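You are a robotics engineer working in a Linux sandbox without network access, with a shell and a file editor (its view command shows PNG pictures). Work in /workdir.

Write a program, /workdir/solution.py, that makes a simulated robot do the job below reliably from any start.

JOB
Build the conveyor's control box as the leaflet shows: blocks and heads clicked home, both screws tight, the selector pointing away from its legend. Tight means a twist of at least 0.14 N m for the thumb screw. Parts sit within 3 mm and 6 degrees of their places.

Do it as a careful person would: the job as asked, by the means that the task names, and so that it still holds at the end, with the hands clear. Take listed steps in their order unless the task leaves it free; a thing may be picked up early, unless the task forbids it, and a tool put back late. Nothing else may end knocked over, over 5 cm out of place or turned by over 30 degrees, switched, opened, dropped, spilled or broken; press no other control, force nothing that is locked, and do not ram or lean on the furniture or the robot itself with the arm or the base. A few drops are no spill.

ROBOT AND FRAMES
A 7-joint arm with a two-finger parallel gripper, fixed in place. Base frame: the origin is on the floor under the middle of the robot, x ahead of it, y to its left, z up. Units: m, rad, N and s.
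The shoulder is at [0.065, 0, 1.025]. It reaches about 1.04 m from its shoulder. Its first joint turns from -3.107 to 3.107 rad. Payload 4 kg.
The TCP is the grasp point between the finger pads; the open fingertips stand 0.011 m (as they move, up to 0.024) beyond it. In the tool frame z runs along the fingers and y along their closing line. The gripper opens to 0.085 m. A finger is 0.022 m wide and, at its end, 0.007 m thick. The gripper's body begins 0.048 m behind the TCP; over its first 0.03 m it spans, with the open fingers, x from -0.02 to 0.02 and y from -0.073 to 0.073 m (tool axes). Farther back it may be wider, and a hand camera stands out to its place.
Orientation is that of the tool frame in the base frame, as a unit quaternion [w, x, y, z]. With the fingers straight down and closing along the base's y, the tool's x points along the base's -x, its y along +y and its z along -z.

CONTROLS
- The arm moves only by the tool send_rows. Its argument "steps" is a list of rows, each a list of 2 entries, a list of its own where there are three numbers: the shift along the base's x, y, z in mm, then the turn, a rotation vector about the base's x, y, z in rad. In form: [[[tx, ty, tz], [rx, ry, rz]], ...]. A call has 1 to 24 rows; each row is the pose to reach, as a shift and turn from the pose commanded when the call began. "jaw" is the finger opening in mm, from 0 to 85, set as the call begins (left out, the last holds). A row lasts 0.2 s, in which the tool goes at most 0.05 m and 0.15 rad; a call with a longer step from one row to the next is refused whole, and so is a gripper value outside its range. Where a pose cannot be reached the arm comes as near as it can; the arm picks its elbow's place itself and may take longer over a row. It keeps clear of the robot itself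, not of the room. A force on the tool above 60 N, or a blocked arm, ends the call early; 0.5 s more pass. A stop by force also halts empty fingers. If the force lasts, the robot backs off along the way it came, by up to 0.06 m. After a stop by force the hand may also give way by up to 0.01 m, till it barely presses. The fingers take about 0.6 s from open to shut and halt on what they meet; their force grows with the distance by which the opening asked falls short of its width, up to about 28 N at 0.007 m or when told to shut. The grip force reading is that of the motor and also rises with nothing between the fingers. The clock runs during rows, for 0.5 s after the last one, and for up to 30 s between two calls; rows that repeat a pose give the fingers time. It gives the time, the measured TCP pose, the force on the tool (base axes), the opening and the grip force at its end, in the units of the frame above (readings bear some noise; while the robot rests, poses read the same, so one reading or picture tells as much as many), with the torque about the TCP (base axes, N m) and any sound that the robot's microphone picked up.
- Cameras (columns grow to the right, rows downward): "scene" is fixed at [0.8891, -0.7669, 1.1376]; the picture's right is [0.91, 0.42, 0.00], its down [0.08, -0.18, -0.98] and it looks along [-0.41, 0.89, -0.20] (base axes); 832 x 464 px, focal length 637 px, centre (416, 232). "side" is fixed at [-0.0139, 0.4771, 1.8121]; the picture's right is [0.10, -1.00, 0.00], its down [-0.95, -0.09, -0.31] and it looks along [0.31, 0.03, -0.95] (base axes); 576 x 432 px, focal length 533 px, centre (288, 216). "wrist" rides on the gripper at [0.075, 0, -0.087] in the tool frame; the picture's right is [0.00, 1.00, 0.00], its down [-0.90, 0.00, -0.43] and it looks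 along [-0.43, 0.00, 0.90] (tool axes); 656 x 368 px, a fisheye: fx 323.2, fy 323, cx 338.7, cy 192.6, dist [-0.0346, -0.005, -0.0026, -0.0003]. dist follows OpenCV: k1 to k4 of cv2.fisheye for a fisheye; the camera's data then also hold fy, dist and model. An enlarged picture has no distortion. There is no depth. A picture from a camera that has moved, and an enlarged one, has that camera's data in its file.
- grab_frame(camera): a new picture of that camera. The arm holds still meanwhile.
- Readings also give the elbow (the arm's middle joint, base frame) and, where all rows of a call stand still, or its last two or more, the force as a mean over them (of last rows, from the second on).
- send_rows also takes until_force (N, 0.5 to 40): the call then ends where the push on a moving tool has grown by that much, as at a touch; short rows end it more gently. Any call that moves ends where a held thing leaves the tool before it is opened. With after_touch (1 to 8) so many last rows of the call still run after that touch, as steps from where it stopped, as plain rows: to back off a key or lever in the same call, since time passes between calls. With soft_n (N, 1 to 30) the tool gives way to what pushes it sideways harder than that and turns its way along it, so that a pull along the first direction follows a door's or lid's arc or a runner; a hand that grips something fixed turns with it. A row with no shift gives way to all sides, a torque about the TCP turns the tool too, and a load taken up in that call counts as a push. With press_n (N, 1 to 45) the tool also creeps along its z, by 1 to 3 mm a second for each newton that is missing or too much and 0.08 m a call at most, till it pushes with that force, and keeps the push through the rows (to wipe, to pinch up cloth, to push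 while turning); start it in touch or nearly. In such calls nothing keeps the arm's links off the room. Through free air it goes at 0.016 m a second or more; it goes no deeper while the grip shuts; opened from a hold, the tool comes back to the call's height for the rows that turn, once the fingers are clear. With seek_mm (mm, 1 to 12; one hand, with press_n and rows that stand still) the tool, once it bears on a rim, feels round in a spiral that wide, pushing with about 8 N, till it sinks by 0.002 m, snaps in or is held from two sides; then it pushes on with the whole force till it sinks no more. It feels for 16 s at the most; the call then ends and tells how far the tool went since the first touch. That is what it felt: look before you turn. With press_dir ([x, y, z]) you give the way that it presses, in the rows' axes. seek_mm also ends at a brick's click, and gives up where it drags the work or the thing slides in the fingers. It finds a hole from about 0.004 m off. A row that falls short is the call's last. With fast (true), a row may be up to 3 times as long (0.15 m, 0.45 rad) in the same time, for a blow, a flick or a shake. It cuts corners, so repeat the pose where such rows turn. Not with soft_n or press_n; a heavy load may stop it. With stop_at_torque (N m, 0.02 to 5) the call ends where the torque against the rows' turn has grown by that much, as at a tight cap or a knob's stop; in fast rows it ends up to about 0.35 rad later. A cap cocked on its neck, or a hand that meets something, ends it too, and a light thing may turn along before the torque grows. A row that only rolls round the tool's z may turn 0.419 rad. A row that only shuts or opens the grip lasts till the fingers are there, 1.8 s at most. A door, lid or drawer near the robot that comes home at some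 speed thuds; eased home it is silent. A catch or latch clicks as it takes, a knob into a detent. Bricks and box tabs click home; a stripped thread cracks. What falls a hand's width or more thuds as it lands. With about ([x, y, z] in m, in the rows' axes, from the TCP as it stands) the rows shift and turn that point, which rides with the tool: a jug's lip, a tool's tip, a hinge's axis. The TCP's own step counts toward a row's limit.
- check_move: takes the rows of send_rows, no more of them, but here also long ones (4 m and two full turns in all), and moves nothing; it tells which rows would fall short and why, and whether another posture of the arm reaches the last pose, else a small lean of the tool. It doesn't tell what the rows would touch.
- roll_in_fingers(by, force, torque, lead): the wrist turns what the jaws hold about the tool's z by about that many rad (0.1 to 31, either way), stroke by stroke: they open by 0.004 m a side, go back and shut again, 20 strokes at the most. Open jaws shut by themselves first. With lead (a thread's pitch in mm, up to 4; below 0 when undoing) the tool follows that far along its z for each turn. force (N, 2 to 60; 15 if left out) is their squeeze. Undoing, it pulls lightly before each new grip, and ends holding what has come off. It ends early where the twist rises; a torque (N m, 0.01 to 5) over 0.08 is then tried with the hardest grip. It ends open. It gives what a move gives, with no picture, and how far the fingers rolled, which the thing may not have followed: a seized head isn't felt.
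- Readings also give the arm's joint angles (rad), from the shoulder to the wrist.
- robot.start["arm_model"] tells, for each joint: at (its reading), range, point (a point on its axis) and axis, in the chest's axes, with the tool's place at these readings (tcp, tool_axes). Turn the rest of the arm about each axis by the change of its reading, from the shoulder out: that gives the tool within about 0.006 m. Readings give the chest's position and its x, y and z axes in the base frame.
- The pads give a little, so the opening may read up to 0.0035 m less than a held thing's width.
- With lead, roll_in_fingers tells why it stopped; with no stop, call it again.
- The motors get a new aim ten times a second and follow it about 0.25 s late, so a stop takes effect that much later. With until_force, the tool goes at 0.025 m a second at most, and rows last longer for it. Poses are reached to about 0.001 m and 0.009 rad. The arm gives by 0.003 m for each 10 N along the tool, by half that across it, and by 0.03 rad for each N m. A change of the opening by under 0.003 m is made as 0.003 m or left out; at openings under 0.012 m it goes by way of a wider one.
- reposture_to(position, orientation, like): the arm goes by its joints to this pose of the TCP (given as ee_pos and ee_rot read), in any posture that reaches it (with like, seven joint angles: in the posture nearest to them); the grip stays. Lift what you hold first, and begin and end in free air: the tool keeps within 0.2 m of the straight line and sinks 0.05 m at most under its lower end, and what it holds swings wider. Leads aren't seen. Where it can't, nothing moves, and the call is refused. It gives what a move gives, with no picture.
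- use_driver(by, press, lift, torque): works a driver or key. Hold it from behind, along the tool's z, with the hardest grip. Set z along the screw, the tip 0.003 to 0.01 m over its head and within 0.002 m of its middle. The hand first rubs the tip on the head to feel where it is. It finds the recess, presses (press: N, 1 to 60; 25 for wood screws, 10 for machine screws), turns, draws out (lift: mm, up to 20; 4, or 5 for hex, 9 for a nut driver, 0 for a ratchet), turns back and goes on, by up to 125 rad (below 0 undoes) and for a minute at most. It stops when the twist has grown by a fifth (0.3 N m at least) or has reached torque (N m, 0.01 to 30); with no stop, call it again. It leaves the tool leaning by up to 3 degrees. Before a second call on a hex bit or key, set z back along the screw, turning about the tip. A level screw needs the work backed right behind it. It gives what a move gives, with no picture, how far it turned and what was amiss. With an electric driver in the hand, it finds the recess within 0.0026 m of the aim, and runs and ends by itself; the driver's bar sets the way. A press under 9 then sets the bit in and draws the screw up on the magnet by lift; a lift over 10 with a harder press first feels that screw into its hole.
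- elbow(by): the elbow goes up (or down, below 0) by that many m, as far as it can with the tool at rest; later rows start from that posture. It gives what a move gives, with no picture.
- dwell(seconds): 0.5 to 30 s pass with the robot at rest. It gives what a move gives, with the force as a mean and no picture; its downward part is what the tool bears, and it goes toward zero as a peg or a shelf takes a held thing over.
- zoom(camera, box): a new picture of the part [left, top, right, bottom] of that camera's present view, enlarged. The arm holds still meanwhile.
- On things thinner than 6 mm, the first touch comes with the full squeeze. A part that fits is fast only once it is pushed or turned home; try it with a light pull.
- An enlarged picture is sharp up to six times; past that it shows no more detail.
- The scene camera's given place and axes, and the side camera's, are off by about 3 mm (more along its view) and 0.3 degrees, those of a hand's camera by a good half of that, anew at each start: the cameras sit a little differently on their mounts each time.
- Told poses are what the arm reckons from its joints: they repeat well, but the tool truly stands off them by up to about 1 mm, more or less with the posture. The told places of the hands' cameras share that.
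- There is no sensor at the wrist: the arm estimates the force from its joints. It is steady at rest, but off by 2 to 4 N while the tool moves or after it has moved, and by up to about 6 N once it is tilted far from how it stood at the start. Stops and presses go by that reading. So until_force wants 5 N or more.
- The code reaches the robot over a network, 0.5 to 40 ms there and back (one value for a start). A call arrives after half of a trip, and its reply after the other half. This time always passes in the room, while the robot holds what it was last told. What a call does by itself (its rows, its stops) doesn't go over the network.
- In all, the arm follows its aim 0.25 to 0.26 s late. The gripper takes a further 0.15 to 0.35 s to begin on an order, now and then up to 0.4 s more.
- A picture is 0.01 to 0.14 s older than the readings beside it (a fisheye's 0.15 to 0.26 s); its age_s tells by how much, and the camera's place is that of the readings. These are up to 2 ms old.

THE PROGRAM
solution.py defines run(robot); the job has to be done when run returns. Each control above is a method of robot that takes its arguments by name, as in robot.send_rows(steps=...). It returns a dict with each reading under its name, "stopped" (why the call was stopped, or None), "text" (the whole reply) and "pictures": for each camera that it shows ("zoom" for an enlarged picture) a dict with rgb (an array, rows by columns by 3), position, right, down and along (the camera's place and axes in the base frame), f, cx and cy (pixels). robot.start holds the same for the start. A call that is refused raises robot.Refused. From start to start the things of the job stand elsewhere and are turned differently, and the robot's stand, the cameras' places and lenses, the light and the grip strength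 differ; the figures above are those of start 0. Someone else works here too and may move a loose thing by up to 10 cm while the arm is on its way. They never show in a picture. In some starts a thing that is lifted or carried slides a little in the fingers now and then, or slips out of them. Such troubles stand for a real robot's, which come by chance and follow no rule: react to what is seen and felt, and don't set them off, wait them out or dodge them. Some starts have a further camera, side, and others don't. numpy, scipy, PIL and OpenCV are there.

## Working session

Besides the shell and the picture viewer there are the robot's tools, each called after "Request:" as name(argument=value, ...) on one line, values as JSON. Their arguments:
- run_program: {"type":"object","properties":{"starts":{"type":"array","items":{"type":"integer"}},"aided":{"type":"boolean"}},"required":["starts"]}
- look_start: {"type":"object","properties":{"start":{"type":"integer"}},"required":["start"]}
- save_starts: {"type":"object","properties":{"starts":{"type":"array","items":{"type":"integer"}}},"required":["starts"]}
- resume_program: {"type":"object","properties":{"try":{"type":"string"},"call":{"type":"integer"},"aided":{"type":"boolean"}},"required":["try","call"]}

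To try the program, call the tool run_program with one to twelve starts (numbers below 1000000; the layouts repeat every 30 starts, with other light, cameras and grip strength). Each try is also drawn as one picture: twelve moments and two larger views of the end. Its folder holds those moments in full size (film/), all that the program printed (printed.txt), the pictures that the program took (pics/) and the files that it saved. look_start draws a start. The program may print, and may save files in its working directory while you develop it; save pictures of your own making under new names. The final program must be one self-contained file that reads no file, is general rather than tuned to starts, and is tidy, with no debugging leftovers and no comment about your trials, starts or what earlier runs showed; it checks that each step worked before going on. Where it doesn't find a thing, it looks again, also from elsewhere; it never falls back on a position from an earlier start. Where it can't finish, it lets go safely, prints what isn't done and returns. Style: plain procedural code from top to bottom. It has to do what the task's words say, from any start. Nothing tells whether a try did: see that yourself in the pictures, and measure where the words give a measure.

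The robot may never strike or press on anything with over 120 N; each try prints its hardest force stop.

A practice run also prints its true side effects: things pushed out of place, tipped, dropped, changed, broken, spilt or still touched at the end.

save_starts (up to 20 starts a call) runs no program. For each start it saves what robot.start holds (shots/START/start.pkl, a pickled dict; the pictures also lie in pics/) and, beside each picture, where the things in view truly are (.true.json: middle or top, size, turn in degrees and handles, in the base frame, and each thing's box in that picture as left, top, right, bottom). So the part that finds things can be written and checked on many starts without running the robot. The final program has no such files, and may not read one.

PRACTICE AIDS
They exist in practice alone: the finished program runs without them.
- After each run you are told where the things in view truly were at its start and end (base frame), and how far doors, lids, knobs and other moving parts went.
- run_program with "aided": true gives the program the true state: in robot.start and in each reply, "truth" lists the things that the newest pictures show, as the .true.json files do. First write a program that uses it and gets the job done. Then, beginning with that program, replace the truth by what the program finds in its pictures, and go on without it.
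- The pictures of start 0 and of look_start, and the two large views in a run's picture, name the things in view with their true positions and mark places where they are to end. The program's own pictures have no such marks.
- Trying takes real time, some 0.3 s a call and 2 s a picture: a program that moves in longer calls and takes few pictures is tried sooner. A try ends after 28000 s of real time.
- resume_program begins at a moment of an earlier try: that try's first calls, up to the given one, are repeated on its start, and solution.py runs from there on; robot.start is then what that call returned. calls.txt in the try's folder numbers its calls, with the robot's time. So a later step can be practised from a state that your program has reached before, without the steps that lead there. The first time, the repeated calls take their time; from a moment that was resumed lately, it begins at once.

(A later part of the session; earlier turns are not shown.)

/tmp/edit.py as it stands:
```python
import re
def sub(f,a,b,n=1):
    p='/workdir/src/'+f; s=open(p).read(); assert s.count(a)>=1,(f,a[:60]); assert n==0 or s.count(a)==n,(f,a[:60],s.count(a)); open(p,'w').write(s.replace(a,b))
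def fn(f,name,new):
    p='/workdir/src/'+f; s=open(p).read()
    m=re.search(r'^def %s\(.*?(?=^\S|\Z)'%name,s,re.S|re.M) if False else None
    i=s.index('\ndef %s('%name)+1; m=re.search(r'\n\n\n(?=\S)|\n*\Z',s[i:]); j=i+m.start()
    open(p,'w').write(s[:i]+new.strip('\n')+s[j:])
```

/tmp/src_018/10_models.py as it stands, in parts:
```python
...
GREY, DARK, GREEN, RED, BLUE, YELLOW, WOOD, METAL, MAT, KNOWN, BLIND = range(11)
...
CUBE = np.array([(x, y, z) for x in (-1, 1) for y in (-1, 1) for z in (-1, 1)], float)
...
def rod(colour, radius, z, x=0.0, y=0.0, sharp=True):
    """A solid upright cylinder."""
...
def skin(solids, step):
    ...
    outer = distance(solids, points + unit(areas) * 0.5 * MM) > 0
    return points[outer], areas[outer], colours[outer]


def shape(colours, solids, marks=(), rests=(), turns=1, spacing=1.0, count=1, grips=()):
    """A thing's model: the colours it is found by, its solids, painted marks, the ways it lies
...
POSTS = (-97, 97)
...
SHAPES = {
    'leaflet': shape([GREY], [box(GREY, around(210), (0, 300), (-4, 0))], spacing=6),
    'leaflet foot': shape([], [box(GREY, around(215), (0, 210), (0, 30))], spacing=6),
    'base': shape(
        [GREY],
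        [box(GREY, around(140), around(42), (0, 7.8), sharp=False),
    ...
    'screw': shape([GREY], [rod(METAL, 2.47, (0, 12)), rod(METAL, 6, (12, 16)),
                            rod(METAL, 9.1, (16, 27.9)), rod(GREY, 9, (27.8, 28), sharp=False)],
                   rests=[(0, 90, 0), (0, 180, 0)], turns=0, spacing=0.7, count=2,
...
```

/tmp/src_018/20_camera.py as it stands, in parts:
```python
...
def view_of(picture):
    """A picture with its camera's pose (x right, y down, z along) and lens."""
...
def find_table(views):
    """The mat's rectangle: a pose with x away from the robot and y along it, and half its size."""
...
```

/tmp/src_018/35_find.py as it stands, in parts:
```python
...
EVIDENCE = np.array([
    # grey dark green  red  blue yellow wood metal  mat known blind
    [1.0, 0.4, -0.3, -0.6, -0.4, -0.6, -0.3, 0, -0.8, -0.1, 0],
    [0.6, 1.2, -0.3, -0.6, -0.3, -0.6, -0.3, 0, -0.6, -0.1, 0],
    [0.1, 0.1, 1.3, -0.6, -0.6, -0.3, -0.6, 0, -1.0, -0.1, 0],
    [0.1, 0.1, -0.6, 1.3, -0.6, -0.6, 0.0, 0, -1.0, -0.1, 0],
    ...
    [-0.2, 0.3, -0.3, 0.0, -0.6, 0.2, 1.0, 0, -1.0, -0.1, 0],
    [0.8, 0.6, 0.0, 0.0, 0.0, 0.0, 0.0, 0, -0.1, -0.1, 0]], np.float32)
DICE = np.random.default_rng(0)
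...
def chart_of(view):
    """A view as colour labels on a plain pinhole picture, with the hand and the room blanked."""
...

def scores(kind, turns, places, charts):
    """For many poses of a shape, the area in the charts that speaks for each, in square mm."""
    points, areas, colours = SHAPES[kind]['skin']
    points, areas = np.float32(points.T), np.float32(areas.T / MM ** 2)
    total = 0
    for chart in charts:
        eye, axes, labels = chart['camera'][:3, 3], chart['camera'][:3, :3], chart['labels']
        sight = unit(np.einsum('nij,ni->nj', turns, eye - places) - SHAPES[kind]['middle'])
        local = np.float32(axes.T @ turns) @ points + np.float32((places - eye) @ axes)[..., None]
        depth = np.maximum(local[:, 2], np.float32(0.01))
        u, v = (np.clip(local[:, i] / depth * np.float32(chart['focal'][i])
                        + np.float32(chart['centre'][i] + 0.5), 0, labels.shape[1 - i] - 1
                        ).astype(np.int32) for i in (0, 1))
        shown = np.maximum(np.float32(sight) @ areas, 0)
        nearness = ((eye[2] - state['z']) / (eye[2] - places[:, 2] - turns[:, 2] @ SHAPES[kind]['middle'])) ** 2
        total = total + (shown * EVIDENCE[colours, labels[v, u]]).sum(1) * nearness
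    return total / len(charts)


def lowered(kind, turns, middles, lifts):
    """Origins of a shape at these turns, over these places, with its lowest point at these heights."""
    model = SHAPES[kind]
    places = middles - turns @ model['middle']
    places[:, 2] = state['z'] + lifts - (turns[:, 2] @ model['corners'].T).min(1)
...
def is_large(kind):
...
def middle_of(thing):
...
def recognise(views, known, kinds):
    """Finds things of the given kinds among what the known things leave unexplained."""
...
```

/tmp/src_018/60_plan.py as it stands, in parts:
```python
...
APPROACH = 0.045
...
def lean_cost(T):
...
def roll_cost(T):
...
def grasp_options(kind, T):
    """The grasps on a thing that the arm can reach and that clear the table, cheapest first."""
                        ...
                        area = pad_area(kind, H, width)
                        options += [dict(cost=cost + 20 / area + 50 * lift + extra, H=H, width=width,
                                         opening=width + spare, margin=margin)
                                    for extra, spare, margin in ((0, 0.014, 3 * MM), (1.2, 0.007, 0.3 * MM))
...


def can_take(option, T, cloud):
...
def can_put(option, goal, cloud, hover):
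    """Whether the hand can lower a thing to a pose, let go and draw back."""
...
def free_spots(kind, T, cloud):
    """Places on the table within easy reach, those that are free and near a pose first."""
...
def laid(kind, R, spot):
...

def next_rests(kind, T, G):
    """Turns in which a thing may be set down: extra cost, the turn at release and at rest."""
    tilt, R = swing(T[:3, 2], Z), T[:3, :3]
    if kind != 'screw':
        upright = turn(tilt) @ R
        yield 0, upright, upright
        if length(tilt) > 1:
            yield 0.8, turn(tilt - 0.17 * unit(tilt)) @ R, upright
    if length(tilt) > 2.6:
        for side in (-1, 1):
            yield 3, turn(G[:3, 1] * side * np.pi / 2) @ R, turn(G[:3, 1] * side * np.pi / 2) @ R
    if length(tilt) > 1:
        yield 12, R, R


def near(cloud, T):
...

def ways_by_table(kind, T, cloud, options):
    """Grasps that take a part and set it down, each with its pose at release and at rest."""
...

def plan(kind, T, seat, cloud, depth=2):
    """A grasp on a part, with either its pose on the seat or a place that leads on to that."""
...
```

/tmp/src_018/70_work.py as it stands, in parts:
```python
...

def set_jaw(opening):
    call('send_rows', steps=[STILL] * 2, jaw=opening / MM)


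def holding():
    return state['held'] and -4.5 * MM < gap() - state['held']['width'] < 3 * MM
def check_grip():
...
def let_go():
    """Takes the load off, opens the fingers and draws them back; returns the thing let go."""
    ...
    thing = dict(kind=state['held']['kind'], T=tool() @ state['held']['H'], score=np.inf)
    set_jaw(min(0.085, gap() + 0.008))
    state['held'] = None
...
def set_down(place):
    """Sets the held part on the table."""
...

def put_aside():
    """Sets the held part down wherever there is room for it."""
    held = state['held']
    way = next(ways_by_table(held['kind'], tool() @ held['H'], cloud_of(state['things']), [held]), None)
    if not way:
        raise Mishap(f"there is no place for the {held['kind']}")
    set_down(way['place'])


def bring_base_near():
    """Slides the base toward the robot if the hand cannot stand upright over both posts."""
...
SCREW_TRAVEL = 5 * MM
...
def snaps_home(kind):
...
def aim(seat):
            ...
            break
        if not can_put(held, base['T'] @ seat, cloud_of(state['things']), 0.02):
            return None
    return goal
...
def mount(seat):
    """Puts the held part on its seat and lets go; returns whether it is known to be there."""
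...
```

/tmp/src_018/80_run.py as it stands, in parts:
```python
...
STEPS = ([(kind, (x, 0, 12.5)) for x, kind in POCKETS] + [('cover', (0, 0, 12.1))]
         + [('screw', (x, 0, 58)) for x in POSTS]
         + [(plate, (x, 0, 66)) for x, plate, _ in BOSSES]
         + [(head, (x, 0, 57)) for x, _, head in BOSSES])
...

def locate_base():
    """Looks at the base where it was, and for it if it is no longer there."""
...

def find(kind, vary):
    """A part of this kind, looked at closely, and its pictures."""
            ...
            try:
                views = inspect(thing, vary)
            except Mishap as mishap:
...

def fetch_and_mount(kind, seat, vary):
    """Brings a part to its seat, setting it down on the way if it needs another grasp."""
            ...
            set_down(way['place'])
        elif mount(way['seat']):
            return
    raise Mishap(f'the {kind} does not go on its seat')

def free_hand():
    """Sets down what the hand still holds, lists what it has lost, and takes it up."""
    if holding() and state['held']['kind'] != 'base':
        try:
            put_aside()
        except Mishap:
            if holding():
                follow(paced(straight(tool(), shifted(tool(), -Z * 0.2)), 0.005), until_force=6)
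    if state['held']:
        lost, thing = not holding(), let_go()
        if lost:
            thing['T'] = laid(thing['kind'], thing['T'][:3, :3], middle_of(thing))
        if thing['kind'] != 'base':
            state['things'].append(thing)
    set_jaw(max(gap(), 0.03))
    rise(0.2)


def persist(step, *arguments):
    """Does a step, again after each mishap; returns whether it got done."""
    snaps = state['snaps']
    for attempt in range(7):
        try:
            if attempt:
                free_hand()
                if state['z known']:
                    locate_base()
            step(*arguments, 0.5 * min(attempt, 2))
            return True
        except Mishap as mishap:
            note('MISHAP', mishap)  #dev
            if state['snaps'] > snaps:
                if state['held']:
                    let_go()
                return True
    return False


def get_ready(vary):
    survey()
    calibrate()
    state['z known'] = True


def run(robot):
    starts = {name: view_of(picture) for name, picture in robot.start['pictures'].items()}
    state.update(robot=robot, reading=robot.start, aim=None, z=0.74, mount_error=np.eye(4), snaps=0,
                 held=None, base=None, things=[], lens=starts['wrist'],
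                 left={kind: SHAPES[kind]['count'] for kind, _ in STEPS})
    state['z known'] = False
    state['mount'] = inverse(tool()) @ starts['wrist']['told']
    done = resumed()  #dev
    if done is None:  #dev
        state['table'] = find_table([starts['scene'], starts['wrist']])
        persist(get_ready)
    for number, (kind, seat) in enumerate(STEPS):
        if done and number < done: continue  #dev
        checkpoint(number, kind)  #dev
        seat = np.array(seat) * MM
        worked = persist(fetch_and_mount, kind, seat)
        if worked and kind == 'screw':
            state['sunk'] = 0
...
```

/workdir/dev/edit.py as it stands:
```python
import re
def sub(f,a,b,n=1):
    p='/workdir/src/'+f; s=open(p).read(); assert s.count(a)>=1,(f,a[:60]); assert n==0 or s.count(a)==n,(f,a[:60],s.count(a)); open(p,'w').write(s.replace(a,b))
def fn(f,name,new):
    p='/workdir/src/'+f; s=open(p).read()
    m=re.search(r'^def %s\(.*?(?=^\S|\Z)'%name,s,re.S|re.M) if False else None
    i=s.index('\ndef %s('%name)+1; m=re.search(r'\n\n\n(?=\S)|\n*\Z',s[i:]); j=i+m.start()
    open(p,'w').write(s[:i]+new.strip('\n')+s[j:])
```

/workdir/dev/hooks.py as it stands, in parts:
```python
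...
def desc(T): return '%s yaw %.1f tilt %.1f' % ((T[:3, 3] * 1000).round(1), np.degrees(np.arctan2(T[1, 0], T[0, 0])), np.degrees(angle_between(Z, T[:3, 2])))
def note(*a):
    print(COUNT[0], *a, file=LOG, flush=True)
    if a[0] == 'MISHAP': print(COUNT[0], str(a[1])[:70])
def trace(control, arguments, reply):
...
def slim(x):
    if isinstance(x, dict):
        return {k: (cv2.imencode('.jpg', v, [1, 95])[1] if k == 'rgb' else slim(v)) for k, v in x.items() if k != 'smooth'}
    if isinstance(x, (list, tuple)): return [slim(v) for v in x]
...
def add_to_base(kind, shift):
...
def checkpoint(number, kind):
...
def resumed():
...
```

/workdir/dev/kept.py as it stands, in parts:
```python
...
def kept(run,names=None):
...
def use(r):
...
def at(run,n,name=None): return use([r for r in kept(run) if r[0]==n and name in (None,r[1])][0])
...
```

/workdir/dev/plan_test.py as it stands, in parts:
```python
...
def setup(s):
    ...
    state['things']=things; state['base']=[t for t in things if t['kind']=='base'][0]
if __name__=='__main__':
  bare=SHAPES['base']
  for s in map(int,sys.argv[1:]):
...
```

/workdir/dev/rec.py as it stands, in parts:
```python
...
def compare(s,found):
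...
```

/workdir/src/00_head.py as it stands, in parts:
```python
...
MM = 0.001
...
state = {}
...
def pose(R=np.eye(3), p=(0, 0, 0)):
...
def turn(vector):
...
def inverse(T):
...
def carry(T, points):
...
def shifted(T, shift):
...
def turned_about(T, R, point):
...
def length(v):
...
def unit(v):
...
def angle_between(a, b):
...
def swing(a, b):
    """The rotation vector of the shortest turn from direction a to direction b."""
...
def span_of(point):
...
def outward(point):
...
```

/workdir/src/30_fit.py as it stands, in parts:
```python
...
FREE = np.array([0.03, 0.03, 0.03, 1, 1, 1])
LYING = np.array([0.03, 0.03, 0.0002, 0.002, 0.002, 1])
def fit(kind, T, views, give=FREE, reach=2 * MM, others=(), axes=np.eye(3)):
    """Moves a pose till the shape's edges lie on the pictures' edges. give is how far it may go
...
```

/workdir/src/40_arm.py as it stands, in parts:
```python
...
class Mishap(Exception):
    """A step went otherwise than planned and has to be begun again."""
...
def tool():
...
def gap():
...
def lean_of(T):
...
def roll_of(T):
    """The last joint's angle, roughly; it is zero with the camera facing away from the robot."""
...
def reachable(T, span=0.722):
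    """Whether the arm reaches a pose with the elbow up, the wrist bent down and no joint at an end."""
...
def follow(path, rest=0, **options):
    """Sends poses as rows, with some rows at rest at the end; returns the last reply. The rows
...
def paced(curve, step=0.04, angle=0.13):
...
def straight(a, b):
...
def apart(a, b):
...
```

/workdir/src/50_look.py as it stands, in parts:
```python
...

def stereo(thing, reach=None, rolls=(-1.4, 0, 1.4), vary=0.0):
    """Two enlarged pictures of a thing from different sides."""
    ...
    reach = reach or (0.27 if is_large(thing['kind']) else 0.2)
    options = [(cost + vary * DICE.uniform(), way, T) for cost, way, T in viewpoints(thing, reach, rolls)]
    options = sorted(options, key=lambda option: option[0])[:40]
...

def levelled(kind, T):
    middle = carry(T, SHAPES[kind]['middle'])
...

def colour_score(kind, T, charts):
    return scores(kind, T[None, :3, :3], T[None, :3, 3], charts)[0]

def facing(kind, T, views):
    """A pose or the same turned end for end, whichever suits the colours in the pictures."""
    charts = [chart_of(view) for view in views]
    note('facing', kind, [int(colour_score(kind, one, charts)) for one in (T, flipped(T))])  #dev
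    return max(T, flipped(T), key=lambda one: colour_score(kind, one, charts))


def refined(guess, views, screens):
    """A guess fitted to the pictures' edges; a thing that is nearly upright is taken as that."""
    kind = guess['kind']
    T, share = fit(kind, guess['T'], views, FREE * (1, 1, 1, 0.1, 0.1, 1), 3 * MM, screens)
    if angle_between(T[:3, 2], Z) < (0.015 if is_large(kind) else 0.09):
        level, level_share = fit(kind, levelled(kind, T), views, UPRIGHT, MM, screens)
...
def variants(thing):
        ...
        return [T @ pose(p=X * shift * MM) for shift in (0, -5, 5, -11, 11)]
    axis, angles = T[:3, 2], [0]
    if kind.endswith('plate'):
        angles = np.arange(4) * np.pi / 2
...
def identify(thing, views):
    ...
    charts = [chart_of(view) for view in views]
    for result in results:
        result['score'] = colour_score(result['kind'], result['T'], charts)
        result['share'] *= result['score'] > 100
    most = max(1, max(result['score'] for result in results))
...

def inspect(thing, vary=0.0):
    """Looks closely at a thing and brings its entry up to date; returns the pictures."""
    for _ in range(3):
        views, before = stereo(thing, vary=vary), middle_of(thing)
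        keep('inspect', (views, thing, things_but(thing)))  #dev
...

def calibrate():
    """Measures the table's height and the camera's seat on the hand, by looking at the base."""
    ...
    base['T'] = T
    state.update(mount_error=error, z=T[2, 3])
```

View /workdir/pics/a.png

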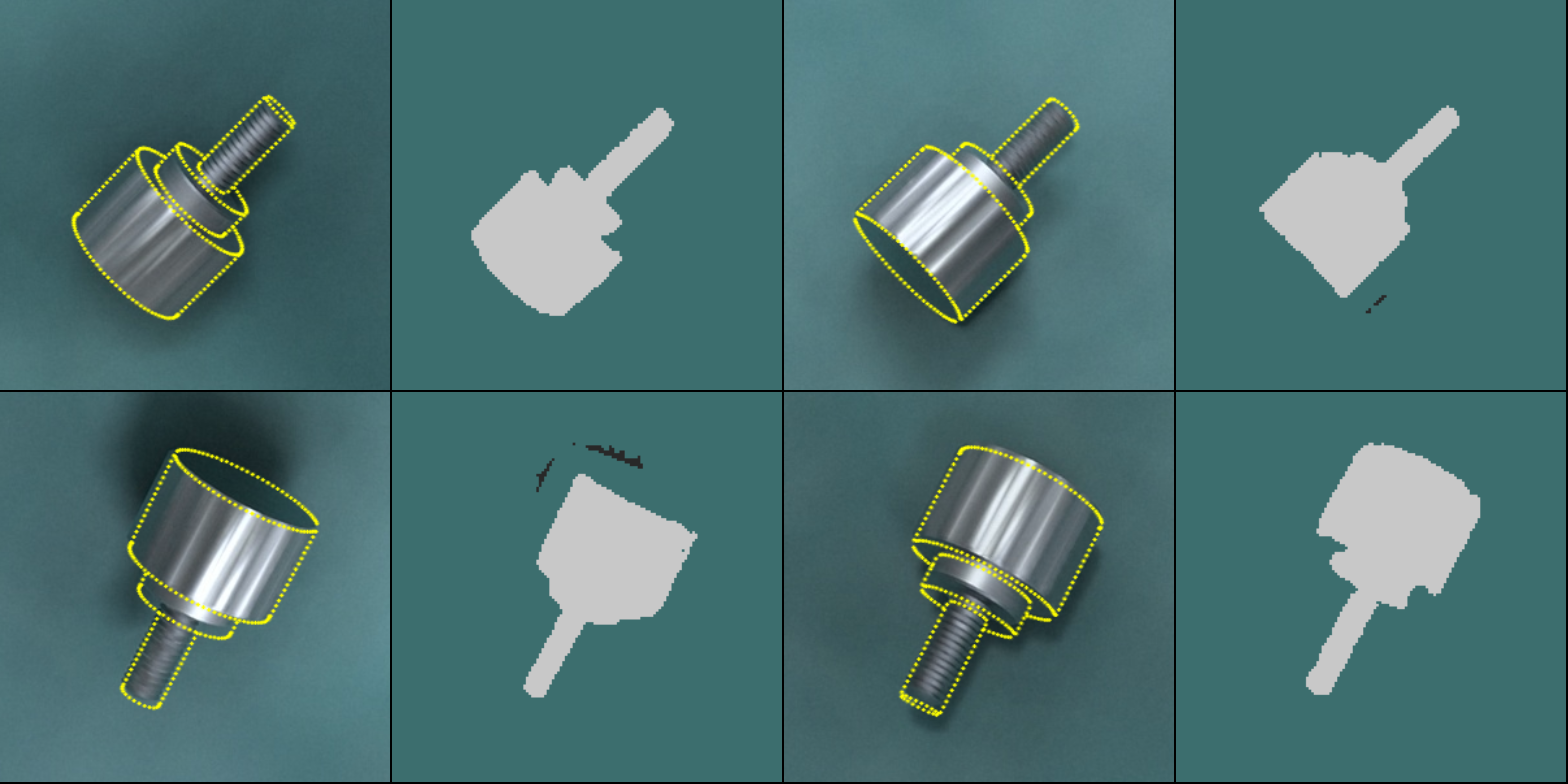

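```bash
cd /workdir; cat > /tmp/e2.py <<'E'
exec(open('/workdir/dev/edit.py').read())
fn('35_find.py','scores','''
def scores(kind, turns, places, charts):
    """For many poses of a shape, the area in the charts that speaks for each, in square mm."""
    points, areas, colours = SHAPES[kind]['skin']
    middles = places + turns @ SHAPES[kind]['middle']
    normals = np.float32(unit(areas).T)
    upward, total = np.float32(turns[:, 2]) @ normals, 0
    for chart in charts:
        eye, axes, labels = chart['camera'][:3, 3], chart['camera'][:3, :3], chart['labels']
        sight = np.float32(unit(eye - middles))
        facing_eye = np.maximum(np.einsum('nij,ni->nj', np.float32(turns), sight) @ normals, 0)
        mirrors_room = (colours == METAL) & (2 * facing_eye * upward > sight[:, 2:])
        local = np.float32(axes.T @ turns) @ np.float32(points.T)
        local += np.float32((places - eye) @ axes)[..., None]
        depth = np.maximum(local[:, 2], np.float32(0.01))
        u, v = (np.int32(np.clip(local[:, i] / depth * np.float32(chart['focal'][i])
                                 + np.float32(chart['centre'][i] + 0.5), 0, labels.shape[1 - i] - 1))
                for i in (0, 1))
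        evidence = EVIDENCE[np.where(mirrors_room, GREY, colours), labels[v, u]]
        nearness = (eye[2] - state['z']) / (eye[2] - middles[:, 2])
        total = total + (facing_eye * evidence) @ length(areas) * (nearness / MM) ** 2
    return total / len(charts)
''')
sub('35_find.py','[0.8, 0.6, 0.0, 0.0, 0.0, 0.0, 0.0, 0, -0.1, -0.1, 0]]','[0.3, 0.3, 0.0, 0.0, 0.0, 0.0, 0.0, 0, 0.0, -0.1, 0]]')
sub('10_models.py',"""rod(METAL, 9.1, (16, 27.9)), rod(GREY, 9, (27.8, 28), sharp=False)],""","""rod(METAL, 9.1, (16, 27.9))],""")
E
python3 /tmp/e2.py; cat > /tmp/a.py <<'E'
exec(open('dev/kept.py').read())
np.set_printoptions(precision=1)
for run,n in (('018_start26',339),('018_start26',370),('018_start26',413),('018_start26',320)):
    views,thing,others=at(run,n,'inspect'); state['things']=others+[thing]; t=time.time()
    r=identify(thing,views); print('=>',r['kind'],desc(r['T']),r['share'],'%.1f s'%(time.time()-t))
E
python3 /tmp/a.py | cut -c1-330 & cat > dev/rec2.py <<'E'
exec(open('dev/rec.py').read().split("if __name__")[0])
exec(open('dev/kept.py').read())
for run in sys.argv[1:]:
    s=int(run.split('start')[1]); views=use(kept(run,['survey'])[0]); t=time.time()
    found=recognise(views,[],list(SHAPES)); print('%.1f s'%(time.time()-t),[int(f['score']) for f in found if f['kind']=='screw'],end=' '); compare(s,found)
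E
python3 dev/rec2.py 018_start{0,3,4,9,18,23,25,26} | cut -c1-300; wait
```

```text
identify screw [457.  194.4 749.7] yaw -7.31 tilt 89.3 0.56
   searched [('screw', '[457.1 194.5 749.3] yaw -5.31 tilt 88.1', np.float64(0.55), 262), ('screw', '[457.1 194.5 749.4] yaw -6.37 tilt 88.5', np.float64(0.56), 258), ('screw', '[457.1 194.4 749.6] yaw 82.03 tilt 88.8', np.float64(0.55), 259), ('screw', '[457.  194.4 749.7] yaw -7.31 tilt 89.3', np.float64(0.56), 252)]
=> screw [457.1 194.5 749.3] yaw -5.31 tilt 88.1 0.5545383329571053 17.8 s
identify screw [460.3 214.8 736.4] yaw 0.15 tilt 3.7 0.35
   searched [('screw', '[456.7 195.  749.6] yaw 88.37 tilt 88.5', np.float64(0.6), 240), ('screw', '[456.7 195.  749.6] yaw 172.56 tilt 88.5', np.float64(0.6), 235), ('screw', '[456.6 194.9 750. ] yaw 82.44 tilt 89.4', np.float64(0.6), 231), ('screw', '[458.6 214.6 770.5] yaw 86.34 tilt 174.9', np.float64(0.4), 220)]
=> screw [456.7 195.  749.6] yaw 88.37 tilt 88.5 0.5956321826968467 13.1 s
identify screw [457.9 216.2 738.3] yaw -49.65 tilt 0.0 0.31
   searched [('screw', '[456.5 194.7 750.4] yaw 77.77 tilt 89.4', np.float64(0.62), 252), ('screw', '[456.4 194.6 750.5] yaw -6.69 tilt 89.7', np.float64(0.62), 237), ('screw', '[459.9 217.  771.3] yaw -98.99 tilt 174.5', np.float64(0.42), 215), ('screw', '[459.5 215.6 769.6] yaw 28.40 tilt 179.2', np.float64(0.4), 221)]
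=> screw [456.5 194.7 750.4] yaw 77.77 tilt 89.4 0.6190827287657625 7.7 s
identify screw [601.7 346.7 736.4] yaw -48.09 tilt 0.0 0.51
   searched [('screw', '[601.7 346.6 768.3] yaw 73.96 tilt 179.6', np.float64(0.75), 326), ('screw', '[601.8 346.5 768.3] yaw -147.19 tilt 179.1', np.float64(0.75), 314), ('screw', '[601.7 346.7 736.4] yaw -48.09 tilt 0.0', np.float64(0.51), 159), ('screw', '[601.7 346.7 736.4] yaw -62.21 tilt 0.0', np.float64(0.51), 152)]
=> screw [601.7 346.6 768.3] yaw 73.96 tilt 179.6 0.7497482902585888 13.4 s
68.3 s [248, 201] 0 err 1.9 max 4.0 BAD ['terminal block->terminal block d3 dy2 tilt 180/0', 'selector head->selector head d2 dy-170 tilt 0/0'] EXTRA ['mushroom head [0.57 0.26] 1514', 'white plate [0.25 0.7 ] 123']
85.1 s [269, 246] 3 err 1.2 max 6.3 BAD ['terminal block->terminal block d1 dy1 tilt 180/0', 'selector head->selector head d1 dy-177 tilt 0/0'] EXTRA ['terminal block [ 0.8  -0.01] 321', 'mushroom head [0.54 0.51] 1118', 'terminal block [0.93 0.13] 307', 'terminal block [ 0.69 -0.11] 172', 'terminal
68.7 s [213, 246] 4 err 3.6 max 5.4 BAD ['red block->red block d3 dy5 tilt 90/0', 'terminal block->terminal block d4 dy1 tilt 180/0'] EXTRA ['mushroom head [ 0.71 -0.28] 1587', 'white plate [0.77 0.31] 180', 'white plate [0.75 0.21] 142', 'white plate [ 0.55 -0.37] 145', 'white plate [ 0.56 -0.31] 1
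50.0 s [240, 235] 9 err 1.1 max 1.7 BAD ['terminal block->terminal block d1 dy4 tilt 180/0', 'selector head->selector head d1 dy178 tilt 0/0'] EXTRA ['mushroom head [0.51 0.24] 1385', 'white plate [0.41 0.26] 140', 'white plate [0.2  0.63] 135', 'white plate [0.11 0.77] 146']
41.5 s [250, 249] 18 err 3.0 max 4.6 BAD ['cover->cover d20 dy180 tilt 0/0', 'green block->green block d4 dy-9 tilt 90/0', 'red block->red block d7 dy-2 tilt 90/0', 'selector head->selector head d2 dy-174 tilt 0/0'] EXTRA ['mushroom head [0.28 0.33] 928']
47.9 s [184, 276] 23 err 3.9 max 4.9 BAD ['red block->mushroom head d13 dy0 tilt 82/0', 'terminal block->terminal block d3 dy-1 tilt 180/0'] EXTRA ['mushroom head [ 0.4  -0.18] 1562', 'mushroom head [0.76 0.33] 1040', 'white plate [0.67 0.35] 151', 'white plate [ 0.46 -0.18] 143', 'mushroom head [-0
44.5 s [277, 262] 25 err 1.7 max 2.8 BAD ['cover->cover d20 dy180 tilt 0/0', 'terminal block->terminal block d2 dy1 tilt 180/0'] EXTRA ['mushroom head [0.39 0.39] 871', 'white plate [0.61 0.18] 139', 'white plate [0.26 0.76] 177', 'white plate [0.67 0.14] 169']
53.4 s [259, 238] 26 err 2.4 max 4.2 BAD ['terminal block->terminal block d2 dy1 tilt 180/0'] EXTRA ['mushroom head [0.38 0.41] 1019', 'white plate [1.04 0.54] 222', 'white plate [0.43 0.73] 127', 'white plate [0.69 0.16] 158', 'white plate [0.62 0.18] 125']
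```

```bash
cd /workdir; cat > /tmp/e3.py <<'E'
exec(open('/workdir/dev/edit.py').read())
sub('35_find.py',"""        evidence = EVIDENCE[np.where(mirrors_room, GREY, colours), labels[v, u]]
""","""        evidence = EVIDENCE.take(np.where(mirrors_room, np.uint8(GREY), colours) * (BLIND + 1)
                                 + labels.take(v * labels.shape[1] + u))
""")
sub('35_find.py',"total = total + (facing_eye * evidence) @ length(areas) * (nearness / MM) ** 2","total = total + (facing_eye * evidence) @ np.float32(length(areas)) * (nearness / MM) ** 2")
sub('10_models.py',"return points[outer], areas[outer], colours[outer]","return points[outer], areas[outer], np.uint8(colours[outer])")
fn('50_look.py','colour_score','''
def colour_score(kind, T, views):
    for view in views:
        if 'chart' not in view:
            view['chart'] = chart_of(view)
    return scores(kind, T[None, :3, :3], T[None, :3, 3], [view['chart'] for view in views])[0]
''')
fn('50_look.py','facing','''
def facing(kind, T, views):
    """A pose or the same turned end for end, whichever suits the colours in the pictures."""
    note('facing', kind, [int(colour_score(kind, one, views)) for one in (T, flipped(T))])  #dev
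    return max(T, flipped(T), key=lambda one: colour_score(kind, one, views))


def overturned(block):
    return block @ pose(turn(Y * np.pi), Z * 27.9 * MM)
''')
sub('50_look.py',"""    if angle_between(T[:3, 2], Z) < (0.015""","""    if kind == 'terminal block':
        note('   ends', [int(colour_score(kind, one, views)) for one in (T, overturned(T))])  #dev
        if colour_score(kind, overturned(T), views) > colour_score(kind, T, views) + 15:
            T, share = fit(kind, overturned(T), views, FREE / 30, MM, screens)
    if angle_between(T[:3, 2], Z) < (0.015""")
sub('50_look.py',"""    axis, angles = T[:3, 2], [0]
""","""    if kind in ('green block', 'red block', 'lamp block') and T[2, 2] < 0.7:
        return [T, overturned(T)]
    axis, angles = T[:3, 2], [0]
""")
sub('50_look.py',"""    charts = [chart_of(view) for view in views]
    if results[0]['share'] > SURE and colour_score(kind, results[0]['T'], charts) > 100:
        return results[0]
""","""    if results[0]['share'] > SURE and colour_score(kind, results[0]['T'], views) > 100:
        return results[0]
    charts = [chart_of(view) for view in views]
""")
sub('50_look.py',"""    charts = [chart_of(view) for view in views]
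    for result in results:
        result['score'] = colour_score(result['kind'], result['T'], charts)
""","""    for result in results:
        result['score'] = colour_score(result['kind'], result['T'], views)
""")
E
python3 /tmp/e3.py; sed -i "s/if k != 'smooth'/if k not in ('smooth', 'chart')/" dev/hooks.py; cat > /tmp/a.py <<'E'
exec(open('dev/kept.py').read())
np.set_printoptions(precision=1)
log=[]
def note(*a): log.append(a)
for s in (0,3,4,9,23,26):
  for r in kept('018_start%d'%s,['inspect']):
    if r[2][1]['kind']!='terminal block': continue
    views,thing,others=use(r); state['things']=others+[thing]; log.clear()
    q=identify(thing,views); print(s,r[0],'prior',desc(thing['T'])[-10:],'=>',q['kind'],desc(q['T']),round(q['share'],2),[l[1] for l in log if l[0]=='   ends'])
E
python3 /tmp/a.py | cut -c1-230; python3 dev/rec2.py 018_start0 | cut -c1-100; grep -h "terminal" runs/018_start{0,3}/log.txt | grep -v survey | cut -c1-120
```

```text
0 188 prior tilt 180.0 => terminal block [ -5.2 660.6 741.2] yaw -14.88 tilt 0.0 0.81 [[717, 805]]
0 209 prior  tilt 90.0 => terminal block [  7.6 596.5 758. ] yaw -133.90 tilt 90.2 0.73 [[737, 757]]
0 232 prior 3 tilt 0.0 => terminal block [ 18.3 585.1 768.6] yaw -164.46 tilt 179.8 0.88 [[625, 807]]
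0 252 prior  tilt 90.3 => terminal block [  7.7 577.  758. ] yaw -44.82 tilt 89.6 0.75 [[880, 848]]
0 275 prior 0 tilt 0.0 => terminal block [ 17.5 585.4 741. ] yaw 15.47 tilt 0.0 0.85 [[740, 653]]
3 177 prior tilt 180.0 => terminal block [136.9 543.2 740.5] yaw -28.14 tilt 0.0 0.89 [[728, 815]]
3 200 prior  tilt 90.2 => terminal block [188.1 531.  750.3] yaw 83.39 tilt 89.4 0.84 [[-1170, -1172], [639, 640], [639, 641], [628, 632], [616, 612], [652, 657], [559, 545], [496, 416], [414, 497]]
3 204 prior  tilt 81.9 => terminal block [216.6 531.4 746.9] yaw 165.84 tilt 90.3 0.77 [[1473, 1489]]
3 223 prior 2 tilt 0.0 => terminal block [173.7 525.  768. ] yaw -146.20 tilt 179.8 0.85 [[835, 1013]]
3 241 prior  tilt 89.9 => terminal block [161.5 516.9 759.3] yaw 123.31 tilt 90.5 0.71 [[946, 943]]
3 265 prior 5 tilt 0.0 => terminal block [145.2 552.6 740.2] yaw 152.90 tilt 0.0 0.86 [[930, 842]]
4 201 prior tilt 180.0 => terminal block [605.8 399.1 739.9] yaw -23.48 tilt 0.0 0.8 [[573, 472], [887, 799], [885, 797], [794, 882], [794, 882], [797, 885], [615, 603], [658, 644], [246, 247]]
9 201 prior 4 tilt 0.0 => terminal block [137.2 828.3 740.9] yaw 36.33 tilt 0.0 0.86 [[1008, 923]]
9 222 prior 5 tilt 0.0 => terminal block [ 56.2 579.5 741.2] yaw 7.82 tilt 0.0 0.75 [[741, 655]]
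23 211 prior 5 tilt 0.0 => terminal block [356.6 173.7 740.1] yaw 161.35 tilt 0.0 0.88 [[842, 755]]
26 187 prior 6 tilt 0.0 => terminal block [158.6 570.3 739.9] yaw -16.17 tilt 0.0 0.82 [[996, 907]]
61.6 s [248, 201] 0 err 1.9 max 4.0 BAD ['terminal block->terminal block d3 dy2 tilt 180/0', 'select
184 ==== step 6 terminal block real 426 s cpu 70 s clock 339.7
188 identify terminal block [ -5.3 660.6 769.3] yaw 165.1 tilt 179.9 0.82
209 identify terminal block [ 27.7 577.1 757.9] yaw 45.9 tilt 89.8 0.67
232 identify terminal block [ 18.3 585.1 740.7] yaw 15.6 tilt 0.0 0.54
232    searched [('terminal block', '[ 18.3 585.1 768.6] yaw -164.4 tilt 179.8', 0.89, 809), ('terminal block', '[ 18.3 
252 identify terminal block [  7.7 577.  757.9] yaw -44.8 tilt 89.7 0.77
275 identify terminal block [ 17.5 585.4 741. ] yaw 15.5 tilt 0.0 0.86
173 ==== step 6 terminal block real 417 s cpu 73 s clock 325.7
177 identify terminal block [136.9 543.2 768.1] yaw 151.9 tilt 179.8 0.9
200 identify terminal block [148.4 549.5 831.1] yaw 35.5 tilt 90.0 0.05
200    searched [('terminal block', '[190.4 529.6 745.2] yaw 22.6 tilt 81.9', 0.68, 667), ('terminal block', '[191.1 527
204 identify terminal block [188.7 529.5 746.4] yaw 9.5 tilt 89.1 0.75
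223 identify terminal block [173.7 525.  740.1] yaw 33.8 tilt 0.0 0.58
223    searched [('terminal block', '[173.7 525.  768.1] yaw 33.8 tilt 179.7', 0.88, 1014), ('terminal block', '[173.7 5
241 identify terminal block [161.6 516.9 759.2] yaw 123.3 tilt 90.2 0.75
265 identify terminal block [145.2 552.5 740.2] yaw 152.9 tilt 0.0 0.88
```

```bash
cd /workdir; cat > /tmp/e4.py <<'E'
exec(open('/workdir/dev/edit.py').read())
sub('60_plan.py',"""options += [dict(cost=cost + 20 / area + 50 * lift + extra, H=H, width=width,
                                         opening=width + spare, margin=margin)""","""options += [dict(cost=cost + 20 / area + 50 * lift + extra, H=H, width=width,
                                         at=at, line=T[:3, :3].T @ y, opening=width + spare, margin=margin)""")
fn('60_plan.py','next_rests','''
def next_rests(kind, T, G):
    """Turns in which a thing may be set down: extra cost, the turn at release and at rest."""
    tilt, R = swing(T[:3, 2], Z), T[:3, :3]
    if kind != 'screw':
        upright = turn(tilt) @ R
        yield 0, upright, upright
        if length(tilt) > 1:
            yield 0.8, turn(tilt - 0.17 * unit(tilt)) @ R, upright
    if length(tilt) > 2.6:
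        for side in (-1, 1):
            on_its_side = turn(G[:3, 1] * side * np.pi / 2) @ R
            yield 3, on_its_side, on_its_side
    yield 12, R, R
''')
fn('60_plan.py','ways_by_table','''
def ways_by_table(kind, T, cloud, options, drop=2 * MM):
    """Grasps that take a part and set it down, letting it drop by at most so much, each with its
    pose at release and at rest. A lying part is turned so that its top points away from the robot."""
    at_part = np.vstack([near(cloud, T), carry(T, SHAPES[kind]['cloud'])])
    choices, spots = [], free_spots(kind, T, cloud)
    for option in options:
        for extra, R, rest in next_rests(kind, T, T @ inverse(option['H'])):
            G = laid(kind, R, spots[0]) @ inverse(option['H'])
            fall = max(0, state['z'] - hand_bottom(G, option['width']))
            if fall < drop:
                choices.append((option['cost'] + extra + lean_cost(G) + 500 * fall, option, R, rest, fall))
    for _, option, R, rest, fall in sorted(choices, key=lambda choice: choice[0]):
        if not can_take(option, T, at_part):
            continue
        goals = []
        for (rank, spot), yaw in product(enumerate(spots), np.arange(-5, 7) * np.pi / 6):
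            goal = shifted(laid(kind, turn(Z * yaw) @ R, spot), Z * fall)
            after, G = laid(kind, turn(Z * yaw) @ rest, spot), goal @ inverse(option['H'])
            if reachable(G, 0.7):
                cost = rank / len(spots) + roll_cost(G) + 0.05 * abs(yaw)
                cost += (G[:3, 2] @ outward(spot)) ** 2 + 4 * (after[:3, 2] @ outward(spot) - 0.2) ** 2
                goals.append((cost, goal, after))
        for _, goal, after in sorted(goals, key=lambda goal: goal[0]):
            if thing_room(kind, goal, cloud) > 0.015 and can_put(option, goal, cloud, 0.02):
                yield dict(option, place=goal, after=after)
''')
open('/workdir/src/60_plan.py','a').write('''

def awkward_grasp(thing):
    """For a part that no proper grasp takes: one that comes askew, so that the part turns as the
    fingers shut, and if need be one that may brush other small parts aside."""
    kind, T, options = thing['kind'], thing['T'], []
    for tilt, yaw in product((0, -0.3, 0.3), (0, -0.3, 0.3, -0.6, 0.6)):
        for across in (X, Y)[:1 + bool(tilt)]:
            aligned = turned_about(T, turn(Z * yaw) @ turn(T[:3, :3] @ across * tilt), middle_of(thing))
            skew = abs(yaw) + abs(tilt)
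            options += [dict(option, cost=option['cost'] + 3 * skew, H=option['H'] @ inverse(aligned) @ T,
                             opening=min(0.085, option['opening'] + 0.025 * skew))
                        for option in grasp_options(kind, aligned)]
    options.sort(key=lambda option: option['cost'])
    for things in (state['things'], [thing] + [other for other in state['things'] if is_large(other['kind'])]):
        cloud = near(cloud_of(things), T)
        for option in options:
            if can_take(dict(option), T, cloud):
                return option
    raise Mishap(f'the {kind} cannot be grasped')
''')
sub('70_work.py',"jaw=opening / MM)\n\n\ndef holding","jaw=min(opening / MM, 85))\n\n\ndef holding")
sub('70_work.py',"set_jaw(min(0.085, gap() + 0.008))","set_jaw(gap() + 0.008)")
fn('70_work.py','grip','''
def look_again(thing, views):
    """A thing's pose after a last look from where the hand stands; it must not have been moved."""
    kind, middle = thing['kind'], middle_of(thing)
    screens = screens_of([other for other in things_but(thing) if is_large(other['kind'])], middle)
    view = close_up(middle + CUBE * 0.8 * SHAPES[kind]['radius'])
    T, share = fit(kind, thing['T'], [view], LYING * (1, 1, 0.2, 0.2, 0.2, 1), 1.5 * MM, screens)
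    note('before grip', (T - thing['T'])[:3, 3] * 1000, round(share, 2))  #dev
    if share < 0.45 * thing['share'] or (apart(T, thing['T']) > (2.5 * MM, 0.1)).any():
        raise Mishap(f'the {kind} has been moved')
    return fit(kind, thing['T'], views + [view], UPRIGHT if is_level(T) else FREE / 20, MM, screens)[0]


def feel_for_table(T, G, width):
    """Lets the fingertips down beside a thin plate till they touch; returns the plate's pose."""
    set_jaw(width + 0.005)
    reply = follow([shifted(G, -Z * depth * MM) for depth in range(1, 6)], until_force=5)
    tips = hand_bottom(tool(), gap())
    note('table touch', (tips - np.array([T[2, 3], state['z']])) * 1000, reply['ft_force'], bool(reply['stopped']))  #dev
    if not reply['stopped'] and tool()[2, 3] < G[2, 3] - 3.5 * MM:
        settle(shifted(G, -Z * 0.7 * MM))
    elif is_level(T) and abs(T[2, 3] - state['z']) < 2.5 * MM:
        return shifted(T, Z * np.clip(tips - T[2, 3], -2 * MM, MM))
    return T


def grip(thing, way, views):
    """Shuts the fingers on a thing with the planned grasp."""
    kind = thing['kind']
    travel(thing['T'] @ inverse(way['H']) @ pose(p=-Z * APPROACH), way['opening'])
    T = look_again(thing, views)
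    G = T @ inverse(way['H'])
    settle(G @ pose(p=-Z * 0.03), MM)
    move(paced(straight(tool(), G), 0.01), until_force=10)
    settle(G)
    if kind.endswith('plate'):
        T = feel_for_table(T, G, way['opening'] - 0.009 if way['opening'] > way['width'] + 0.014 else way['width'])
    set_jaw(0)
    H = inverse(tool()) @ T
    at = carry(H, way['at'])
    H = shifted(turned_about(H, turn(swing(H[:3, :3] @ way['line'], Y)), at), -Y * at[1])
    state['held'] = dict(way, kind=kind, H=H, clear=True)
    if kind != 'base':
        state['things'] = things_but(thing)
    note('gripped', round(gap() * 1000, 1), state['reading']['grasp_force'], state['reading']['ft_force'], (tool() - G)[:3, 3] * 1000)  #dev
    check_grip()
''')
sub('70_work.py',"feel_for_table(T, G, way['opening'] - 0.009 if way['opening'] > way['width'] + 0.014 else way['width'])","feel_for_table(T, G, max(way['width'] + 0.005, way['opening'] - 0.009))")
sub('70_work.py',"def feel_for_table(T, G, width):","def feel_for_table(T, G, opening):")
sub('70_work.py',"set_jaw(width + 0.005)","set_jaw(opening)")
sub('50_look.py',"def levelled(kind, T):","def is_level(T):\n    return angle_between(T[:3, 2], Z) < 0.01\n\n\ndef levelled(kind, T):")
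fn('70_work.py','put_aside','''
def put_aside():
    """Sets the held part down wherever there is room for it."""
    held, cloud = state['held'], cloud_of(state['things'])
    kind, T = held['kind'], tool() @ held['H']
    way = next(ways_by_table(kind, T, cloud, [held], 0.03), None)
    set_down(way['place'] if way else laid(kind, T[:3, :3], free_spots(kind, T, cloud)[0]))
''')
fn('70_work.py','bring_base_near','''
def pulled(T, x, shift):
    """Where the base ends when its point at x is pulled: sideways it turns about a point beyond
    its middle."""
    lever = x + 0.084 ** 2 / x
    along, across = T[:3, :2].T @ shift
    return shifted(turned_about(T, turn(Z * across / lever), carry(T, X * (x - lever))), T[:3, 0] * along)


def bring_base_near():
    """Slides the base toward the robot, end by end, till the hand can stand upright over both posts."""
    base, posts = state['base'], np.outer(POSTS, X) * MM
    for _ in range(5):
        if span_of(carry(base['T'], posts)).max() < 0.7:
            return
        views, cloud = inspect(base), cloud_of(things_but(base))
        T, whole = base['T'], cloud_of(state['things'])
        end = max(posts, key=lambda post: span_of(carry(T, post)))
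        pull = outward(carry(T, end)) * (0.692 - span_of(carry(T, end)))
        options = [option for option in grasp_options('base', T) if option['at'] @ end > 0]
        for option, yaw in product(options, (0, -0.3, 0.3, -0.6, 0.6)):
            goal = pulled(T, option['at'][0], turn(Z * yaw) @ pull / np.cos(yaw))
            if (can_take(option, T, whole) and thing_room('base', goal, cloud) > 0
                    and can_put(option, goal, cloud, 0)):
                break
        else:
            break
        grip(base, option, views)
        move(paced(straight(tool(), goal @ inverse(state['held']['H'])), 0.004, 0.03), until_force=30)
        base['T'] = levelled('base', let_go()['T'])
        locate_base()
    raise Mishap('the base is out of reach')
''')
sub('70_work.py',"""        if not can_put(held, base['T'] @ seat, cloud_of(state['things']), 0.02):
""","""        release = shifted(base['T'] @ seat, Z * 4 * MM * (not snaps_home(held['kind'])))
        if not can_put(held, release, cloud_of(state['things']), 0.02):
""")
sub('80_run.py',"""        if not way:
            raise Mishap(f'the {kind} cannot be grasped')
        note(""","""        way = way or awkward_grasp(thing)
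        note(""")
sub('80_run.py',"""        elif mount(way['seat']):
""","""        elif 'seat' not in way:
            put_aside()
        elif mount(way['seat']):
""")
fn('80_run.py','free_hand','''
def free_hand():
    """Sets down what the hand still holds, lists what it has lost, and takes the hand up."""
    if holding() and state['held']['kind'] != 'base':
        try:
            put_aside()
        except Mishap:
            if holding():
                follow(paced(straight(tool(), shifted(tool(), -Z * 0.2)), 0.005), until_force=6)
    if state['held']:
        lost, thing = not holding(), let_go()
        if lost:
            thing['T'] = laid(thing['kind'], thing['T'][:3, :3], middle_of(thing))
        if thing['kind'] != 'base':
            state['things'].append(thing)
    if gap() < 0.027:
        set_jaw(0.03)
    rise(0.2)
''')
fn('80_run.py','persist','''
def persist(step, *arguments):
    """Does a step, again after each mishap; returns whether it got done. A part that was heard
    to snap home is done with, whatever came after."""
    snaps = state['snaps']
    for attempt in range(8):
        state['vary'] = 0.5 * min(attempt, 2)
        try:
            if state['snaps'] > snaps:
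                if state['held']:
                    let_go()
                return True
            if attempt:
                free_hand()
            if attempt and state['calibrated']:
                locate_base()
            if attempt in (3, 5):
                survey()
                locate_base()
            step(*arguments)
            return True
        except (Mishap, ValueError) as mishap:
            print(f'Trying again: {mishap}')
            note('MISHAP', mishap)  #dev
            if isinstance(mishap, ValueError): import traceback; note(traceback.format_exc())  #dev
    return False
''')
fn('80_run.py','get_ready','''
def get_ready():
    pictures = [view_of(state['robot'].start['pictures'][name]) for name in ('scene', 'wrist')]
    state['table'] = state['table'] or find_table(pictures)
    survey()
    calibrate()


def take_step(kind, seat):
    """Mounts one part and makes it one with the base; returns whether that worked."""
    if not persist(fetch_and_mount, kind, seat):
        return False
    if kind == 'screw':
        state['sunk'] = 0
        if not persist(tighten, seat):
            return False
        seat = seat - Z * SCREW_TRAVEL
    add_to_base(kind, seat)
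    state['left'][kind] -= 1
    return kind != 'cover' or persist(locate_base)
''')
fn('80_run.py','run','''
def run(robot):
    lens = view_of(robot.start['pictures']['wrist'])
    state.update(robot=robot, reading=robot.start, aim=None, snaps=0, held=None, lens=lens,
                 z=0.74, table=None, base=None, things=[], calibrated=False, mount_error=np.eye(4),
                 left={kind: SHAPES[kind]['count'] for kind, _ in STEPS})
    state['mount'] = inverse(tool()) @ lens['told']
    steps = list(STEPS)
    if RESUME: steps = steps[resumed():]  #dev
    if persist(get_ready):
        while steps and take_step(steps[0][0], np.array(steps[0][1]) * MM):
            del steps[0]
    checkpoint(len(STEPS) - len(steps), 'end')  #dev
    state['calibrated'] = False
    persist(free_hand)
    print('Not done: ' + ', '.join(kind for kind, _ in steps) if steps else 'The box is built.')
''')
sub('80_run.py',"def get_ready():\n","def get_ready():\n    if RESUME: return  #dev\n")
sub('80_run.py',"""    if not persist(fetch_and_mount, kind, seat):""","""    checkpoint(len(state.get('mounted', [])), kind)  #dev
    if not persist(fetch_and_mount, kind, seat):""")
sub('80_run.py',"def find(kind, vary):","def find(kind):")
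sub('80_run.py',"inspect(thing, vary)","inspect(thing)")
sub('80_run.py',"def fetch_and_mount(kind, seat, vary):","def fetch_and_mount(kind, seat):")
sub('80_run.py',"find(kind, vary)","find(kind)")
sub('50_look.py',"def inspect(thing, vary=0.0):","def inspect(thing):")
sub('50_look.py',"stereo(thing, vary=vary)","stereo(thing)")
sub('50_look.py',", rolls=(-1.4, 0, 1.4), vary=0.0):",", rolls=(-1.4, 0, 1.4)):")
sub('50_look.py',"cost + vary * DICE","cost + state['vary'] * DICE")
sub('50_look.py',"state.update(mount_error=error, z=T[2, 3])","state.update(mount_error=error, z=T[2, 3], calibrated=True)")
# locate_base belongs with looking
s=open('/workdir/src/80_run.py').read(); i=s.index('def locate_base'); j=s.index('def find(')
open('/workdir/src/80_run.py','w').write(s[:i]+s[j:]); sub('50_look.py','def calibrate():',s[i:j]+'def calibrate():')
E
python3 /tmp/e4.py; sed -i "s/    if a\[0\] == 'MISHAP': print(COUNT\[0\], str(a\[1\])\[:70\])/    pass/" dev/hooks.py; python3 dev/build.py; cat > /tmp/a.py <<'E'
exec(open('dev/kept.py').read())
np.set_printoptions(precision=2)
sv=use(kept('018_start18',['survey'])[0])
views,thing,others=at('018_start18',151,'inspect')
state.update(things=others+[thing],base=others[0],held=None)
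for fix in (0,1):
    if fix:
        for t in others:
            if t['kind']=='leaflet': t['T']=outlined(t,sv); print(desc(t['T']))
    t0=time.time(); w=plan(thing['kind'],thing['T'],np.array((37,0,12.5))*MM,cloud_of(others)); print(w and (w['cost'],w['opening'],desc(w['place'])),time.time()-t0)
    t0=time.time(); w=awkward_grasp(thing); G=thing['T']@inverse(w['H']); print(w['cost'],w['width'],w['opening'],lean_of(G),roll_of(G),w['H'][:3,:3]@w['line'],time.time()-t0)
E
python3 /tmp/a.py
```

```text
None 0.23674702644348145
2.5507635641820734 0.011800000000000001 0.0333 [ 0.42 -0.35  0.  ] 0.04941696030844289 [-0.13  0.96  0.26] 2.532353401184082
[464.87 592.8  747.51] yaw -35.37 tilt 60.0
None 0.22831249237060547
2.3278371023546107 0.011800000000000001 0.0333 [ 0.42 -0.21  0.  ] -0.262495655204793 [0.26 0.96 0.13] 2.4753353595733643
```

```bash
cd /workdir; export OPENBLAS_NUM_THREADS=1; cat > dev/lying_test.py <<'E'
exec(open('dev/plan_test.py').read().split("if __name__=='__main__':\n  bare")[0])
rng=np.random.default_rng(int(sys.argv[1])); bare=SHAPES['base']
for s in map(int,sys.argv[2:]):
    SHAPES['base']=bare; setup(s); out=[]; done=set()
    for kind,seat in STEPS:
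        seat=np.array(seat)*MM; c=[t for t in state['things'] if t['kind']==kind]
        if c: state['things']=things_but(c[0])
        cloud=cloud_of(state['things'])
        if kind not in done and kind!='red block':
          for ri,rest in enumerate(SHAPES[kind]['rests'][1:]):
            while True:
                table,half=state['table']; spot=carry(table,np.r_[rng.uniform(-1,1,2)*(half-0.04),0])
                if 0.3<span_of(spot)<0.8 and length((cloud-spot)[:,:2]).min()>0.05: break
            T=laid(kind,turn(Z*rng.uniform(0,6.3))@rest,spot); n=''; t0=time.time()
            for i in range(6):
                way=plan(kind,T,seat,cloud)
                if not way: n+='X'; break
                if 'place' not in way: n+='.'; break
                T=way['after']; n+='u' if T[2,2]>0.9 else 's'
            out.append('%s%d r%.2f %s'%(kind[:3],ri+1,span_of(spot),n)+(' %.0fs'%(time.time()-t0) if time.time()-t0>8 else ''))
        done.add(kind); add_to_base(kind,seat)
    print(s,' | '.join(out),flush=True)
E
(python3 dev/plan_test.py $(seq 0 29) 2>&1 | cut -d' ' -f1,2,5- | sed 's/ lean/ l/g; s/ c[0-9.]* / /g; s/ [0-9]s//g; s/ block//g; s/ plate/P/g; s/ head//g' > /tmp/o1 & python3 dev/lying_test.py 0 0 1 2 5 7 11 > /tmp/o2 2>&1; wait); cat /tmp/o1 /tmp/o2
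```

```text
Still running in the background as job /tmp/bash_jobs.1000/cc43080e84a8 (pid 4268).
```

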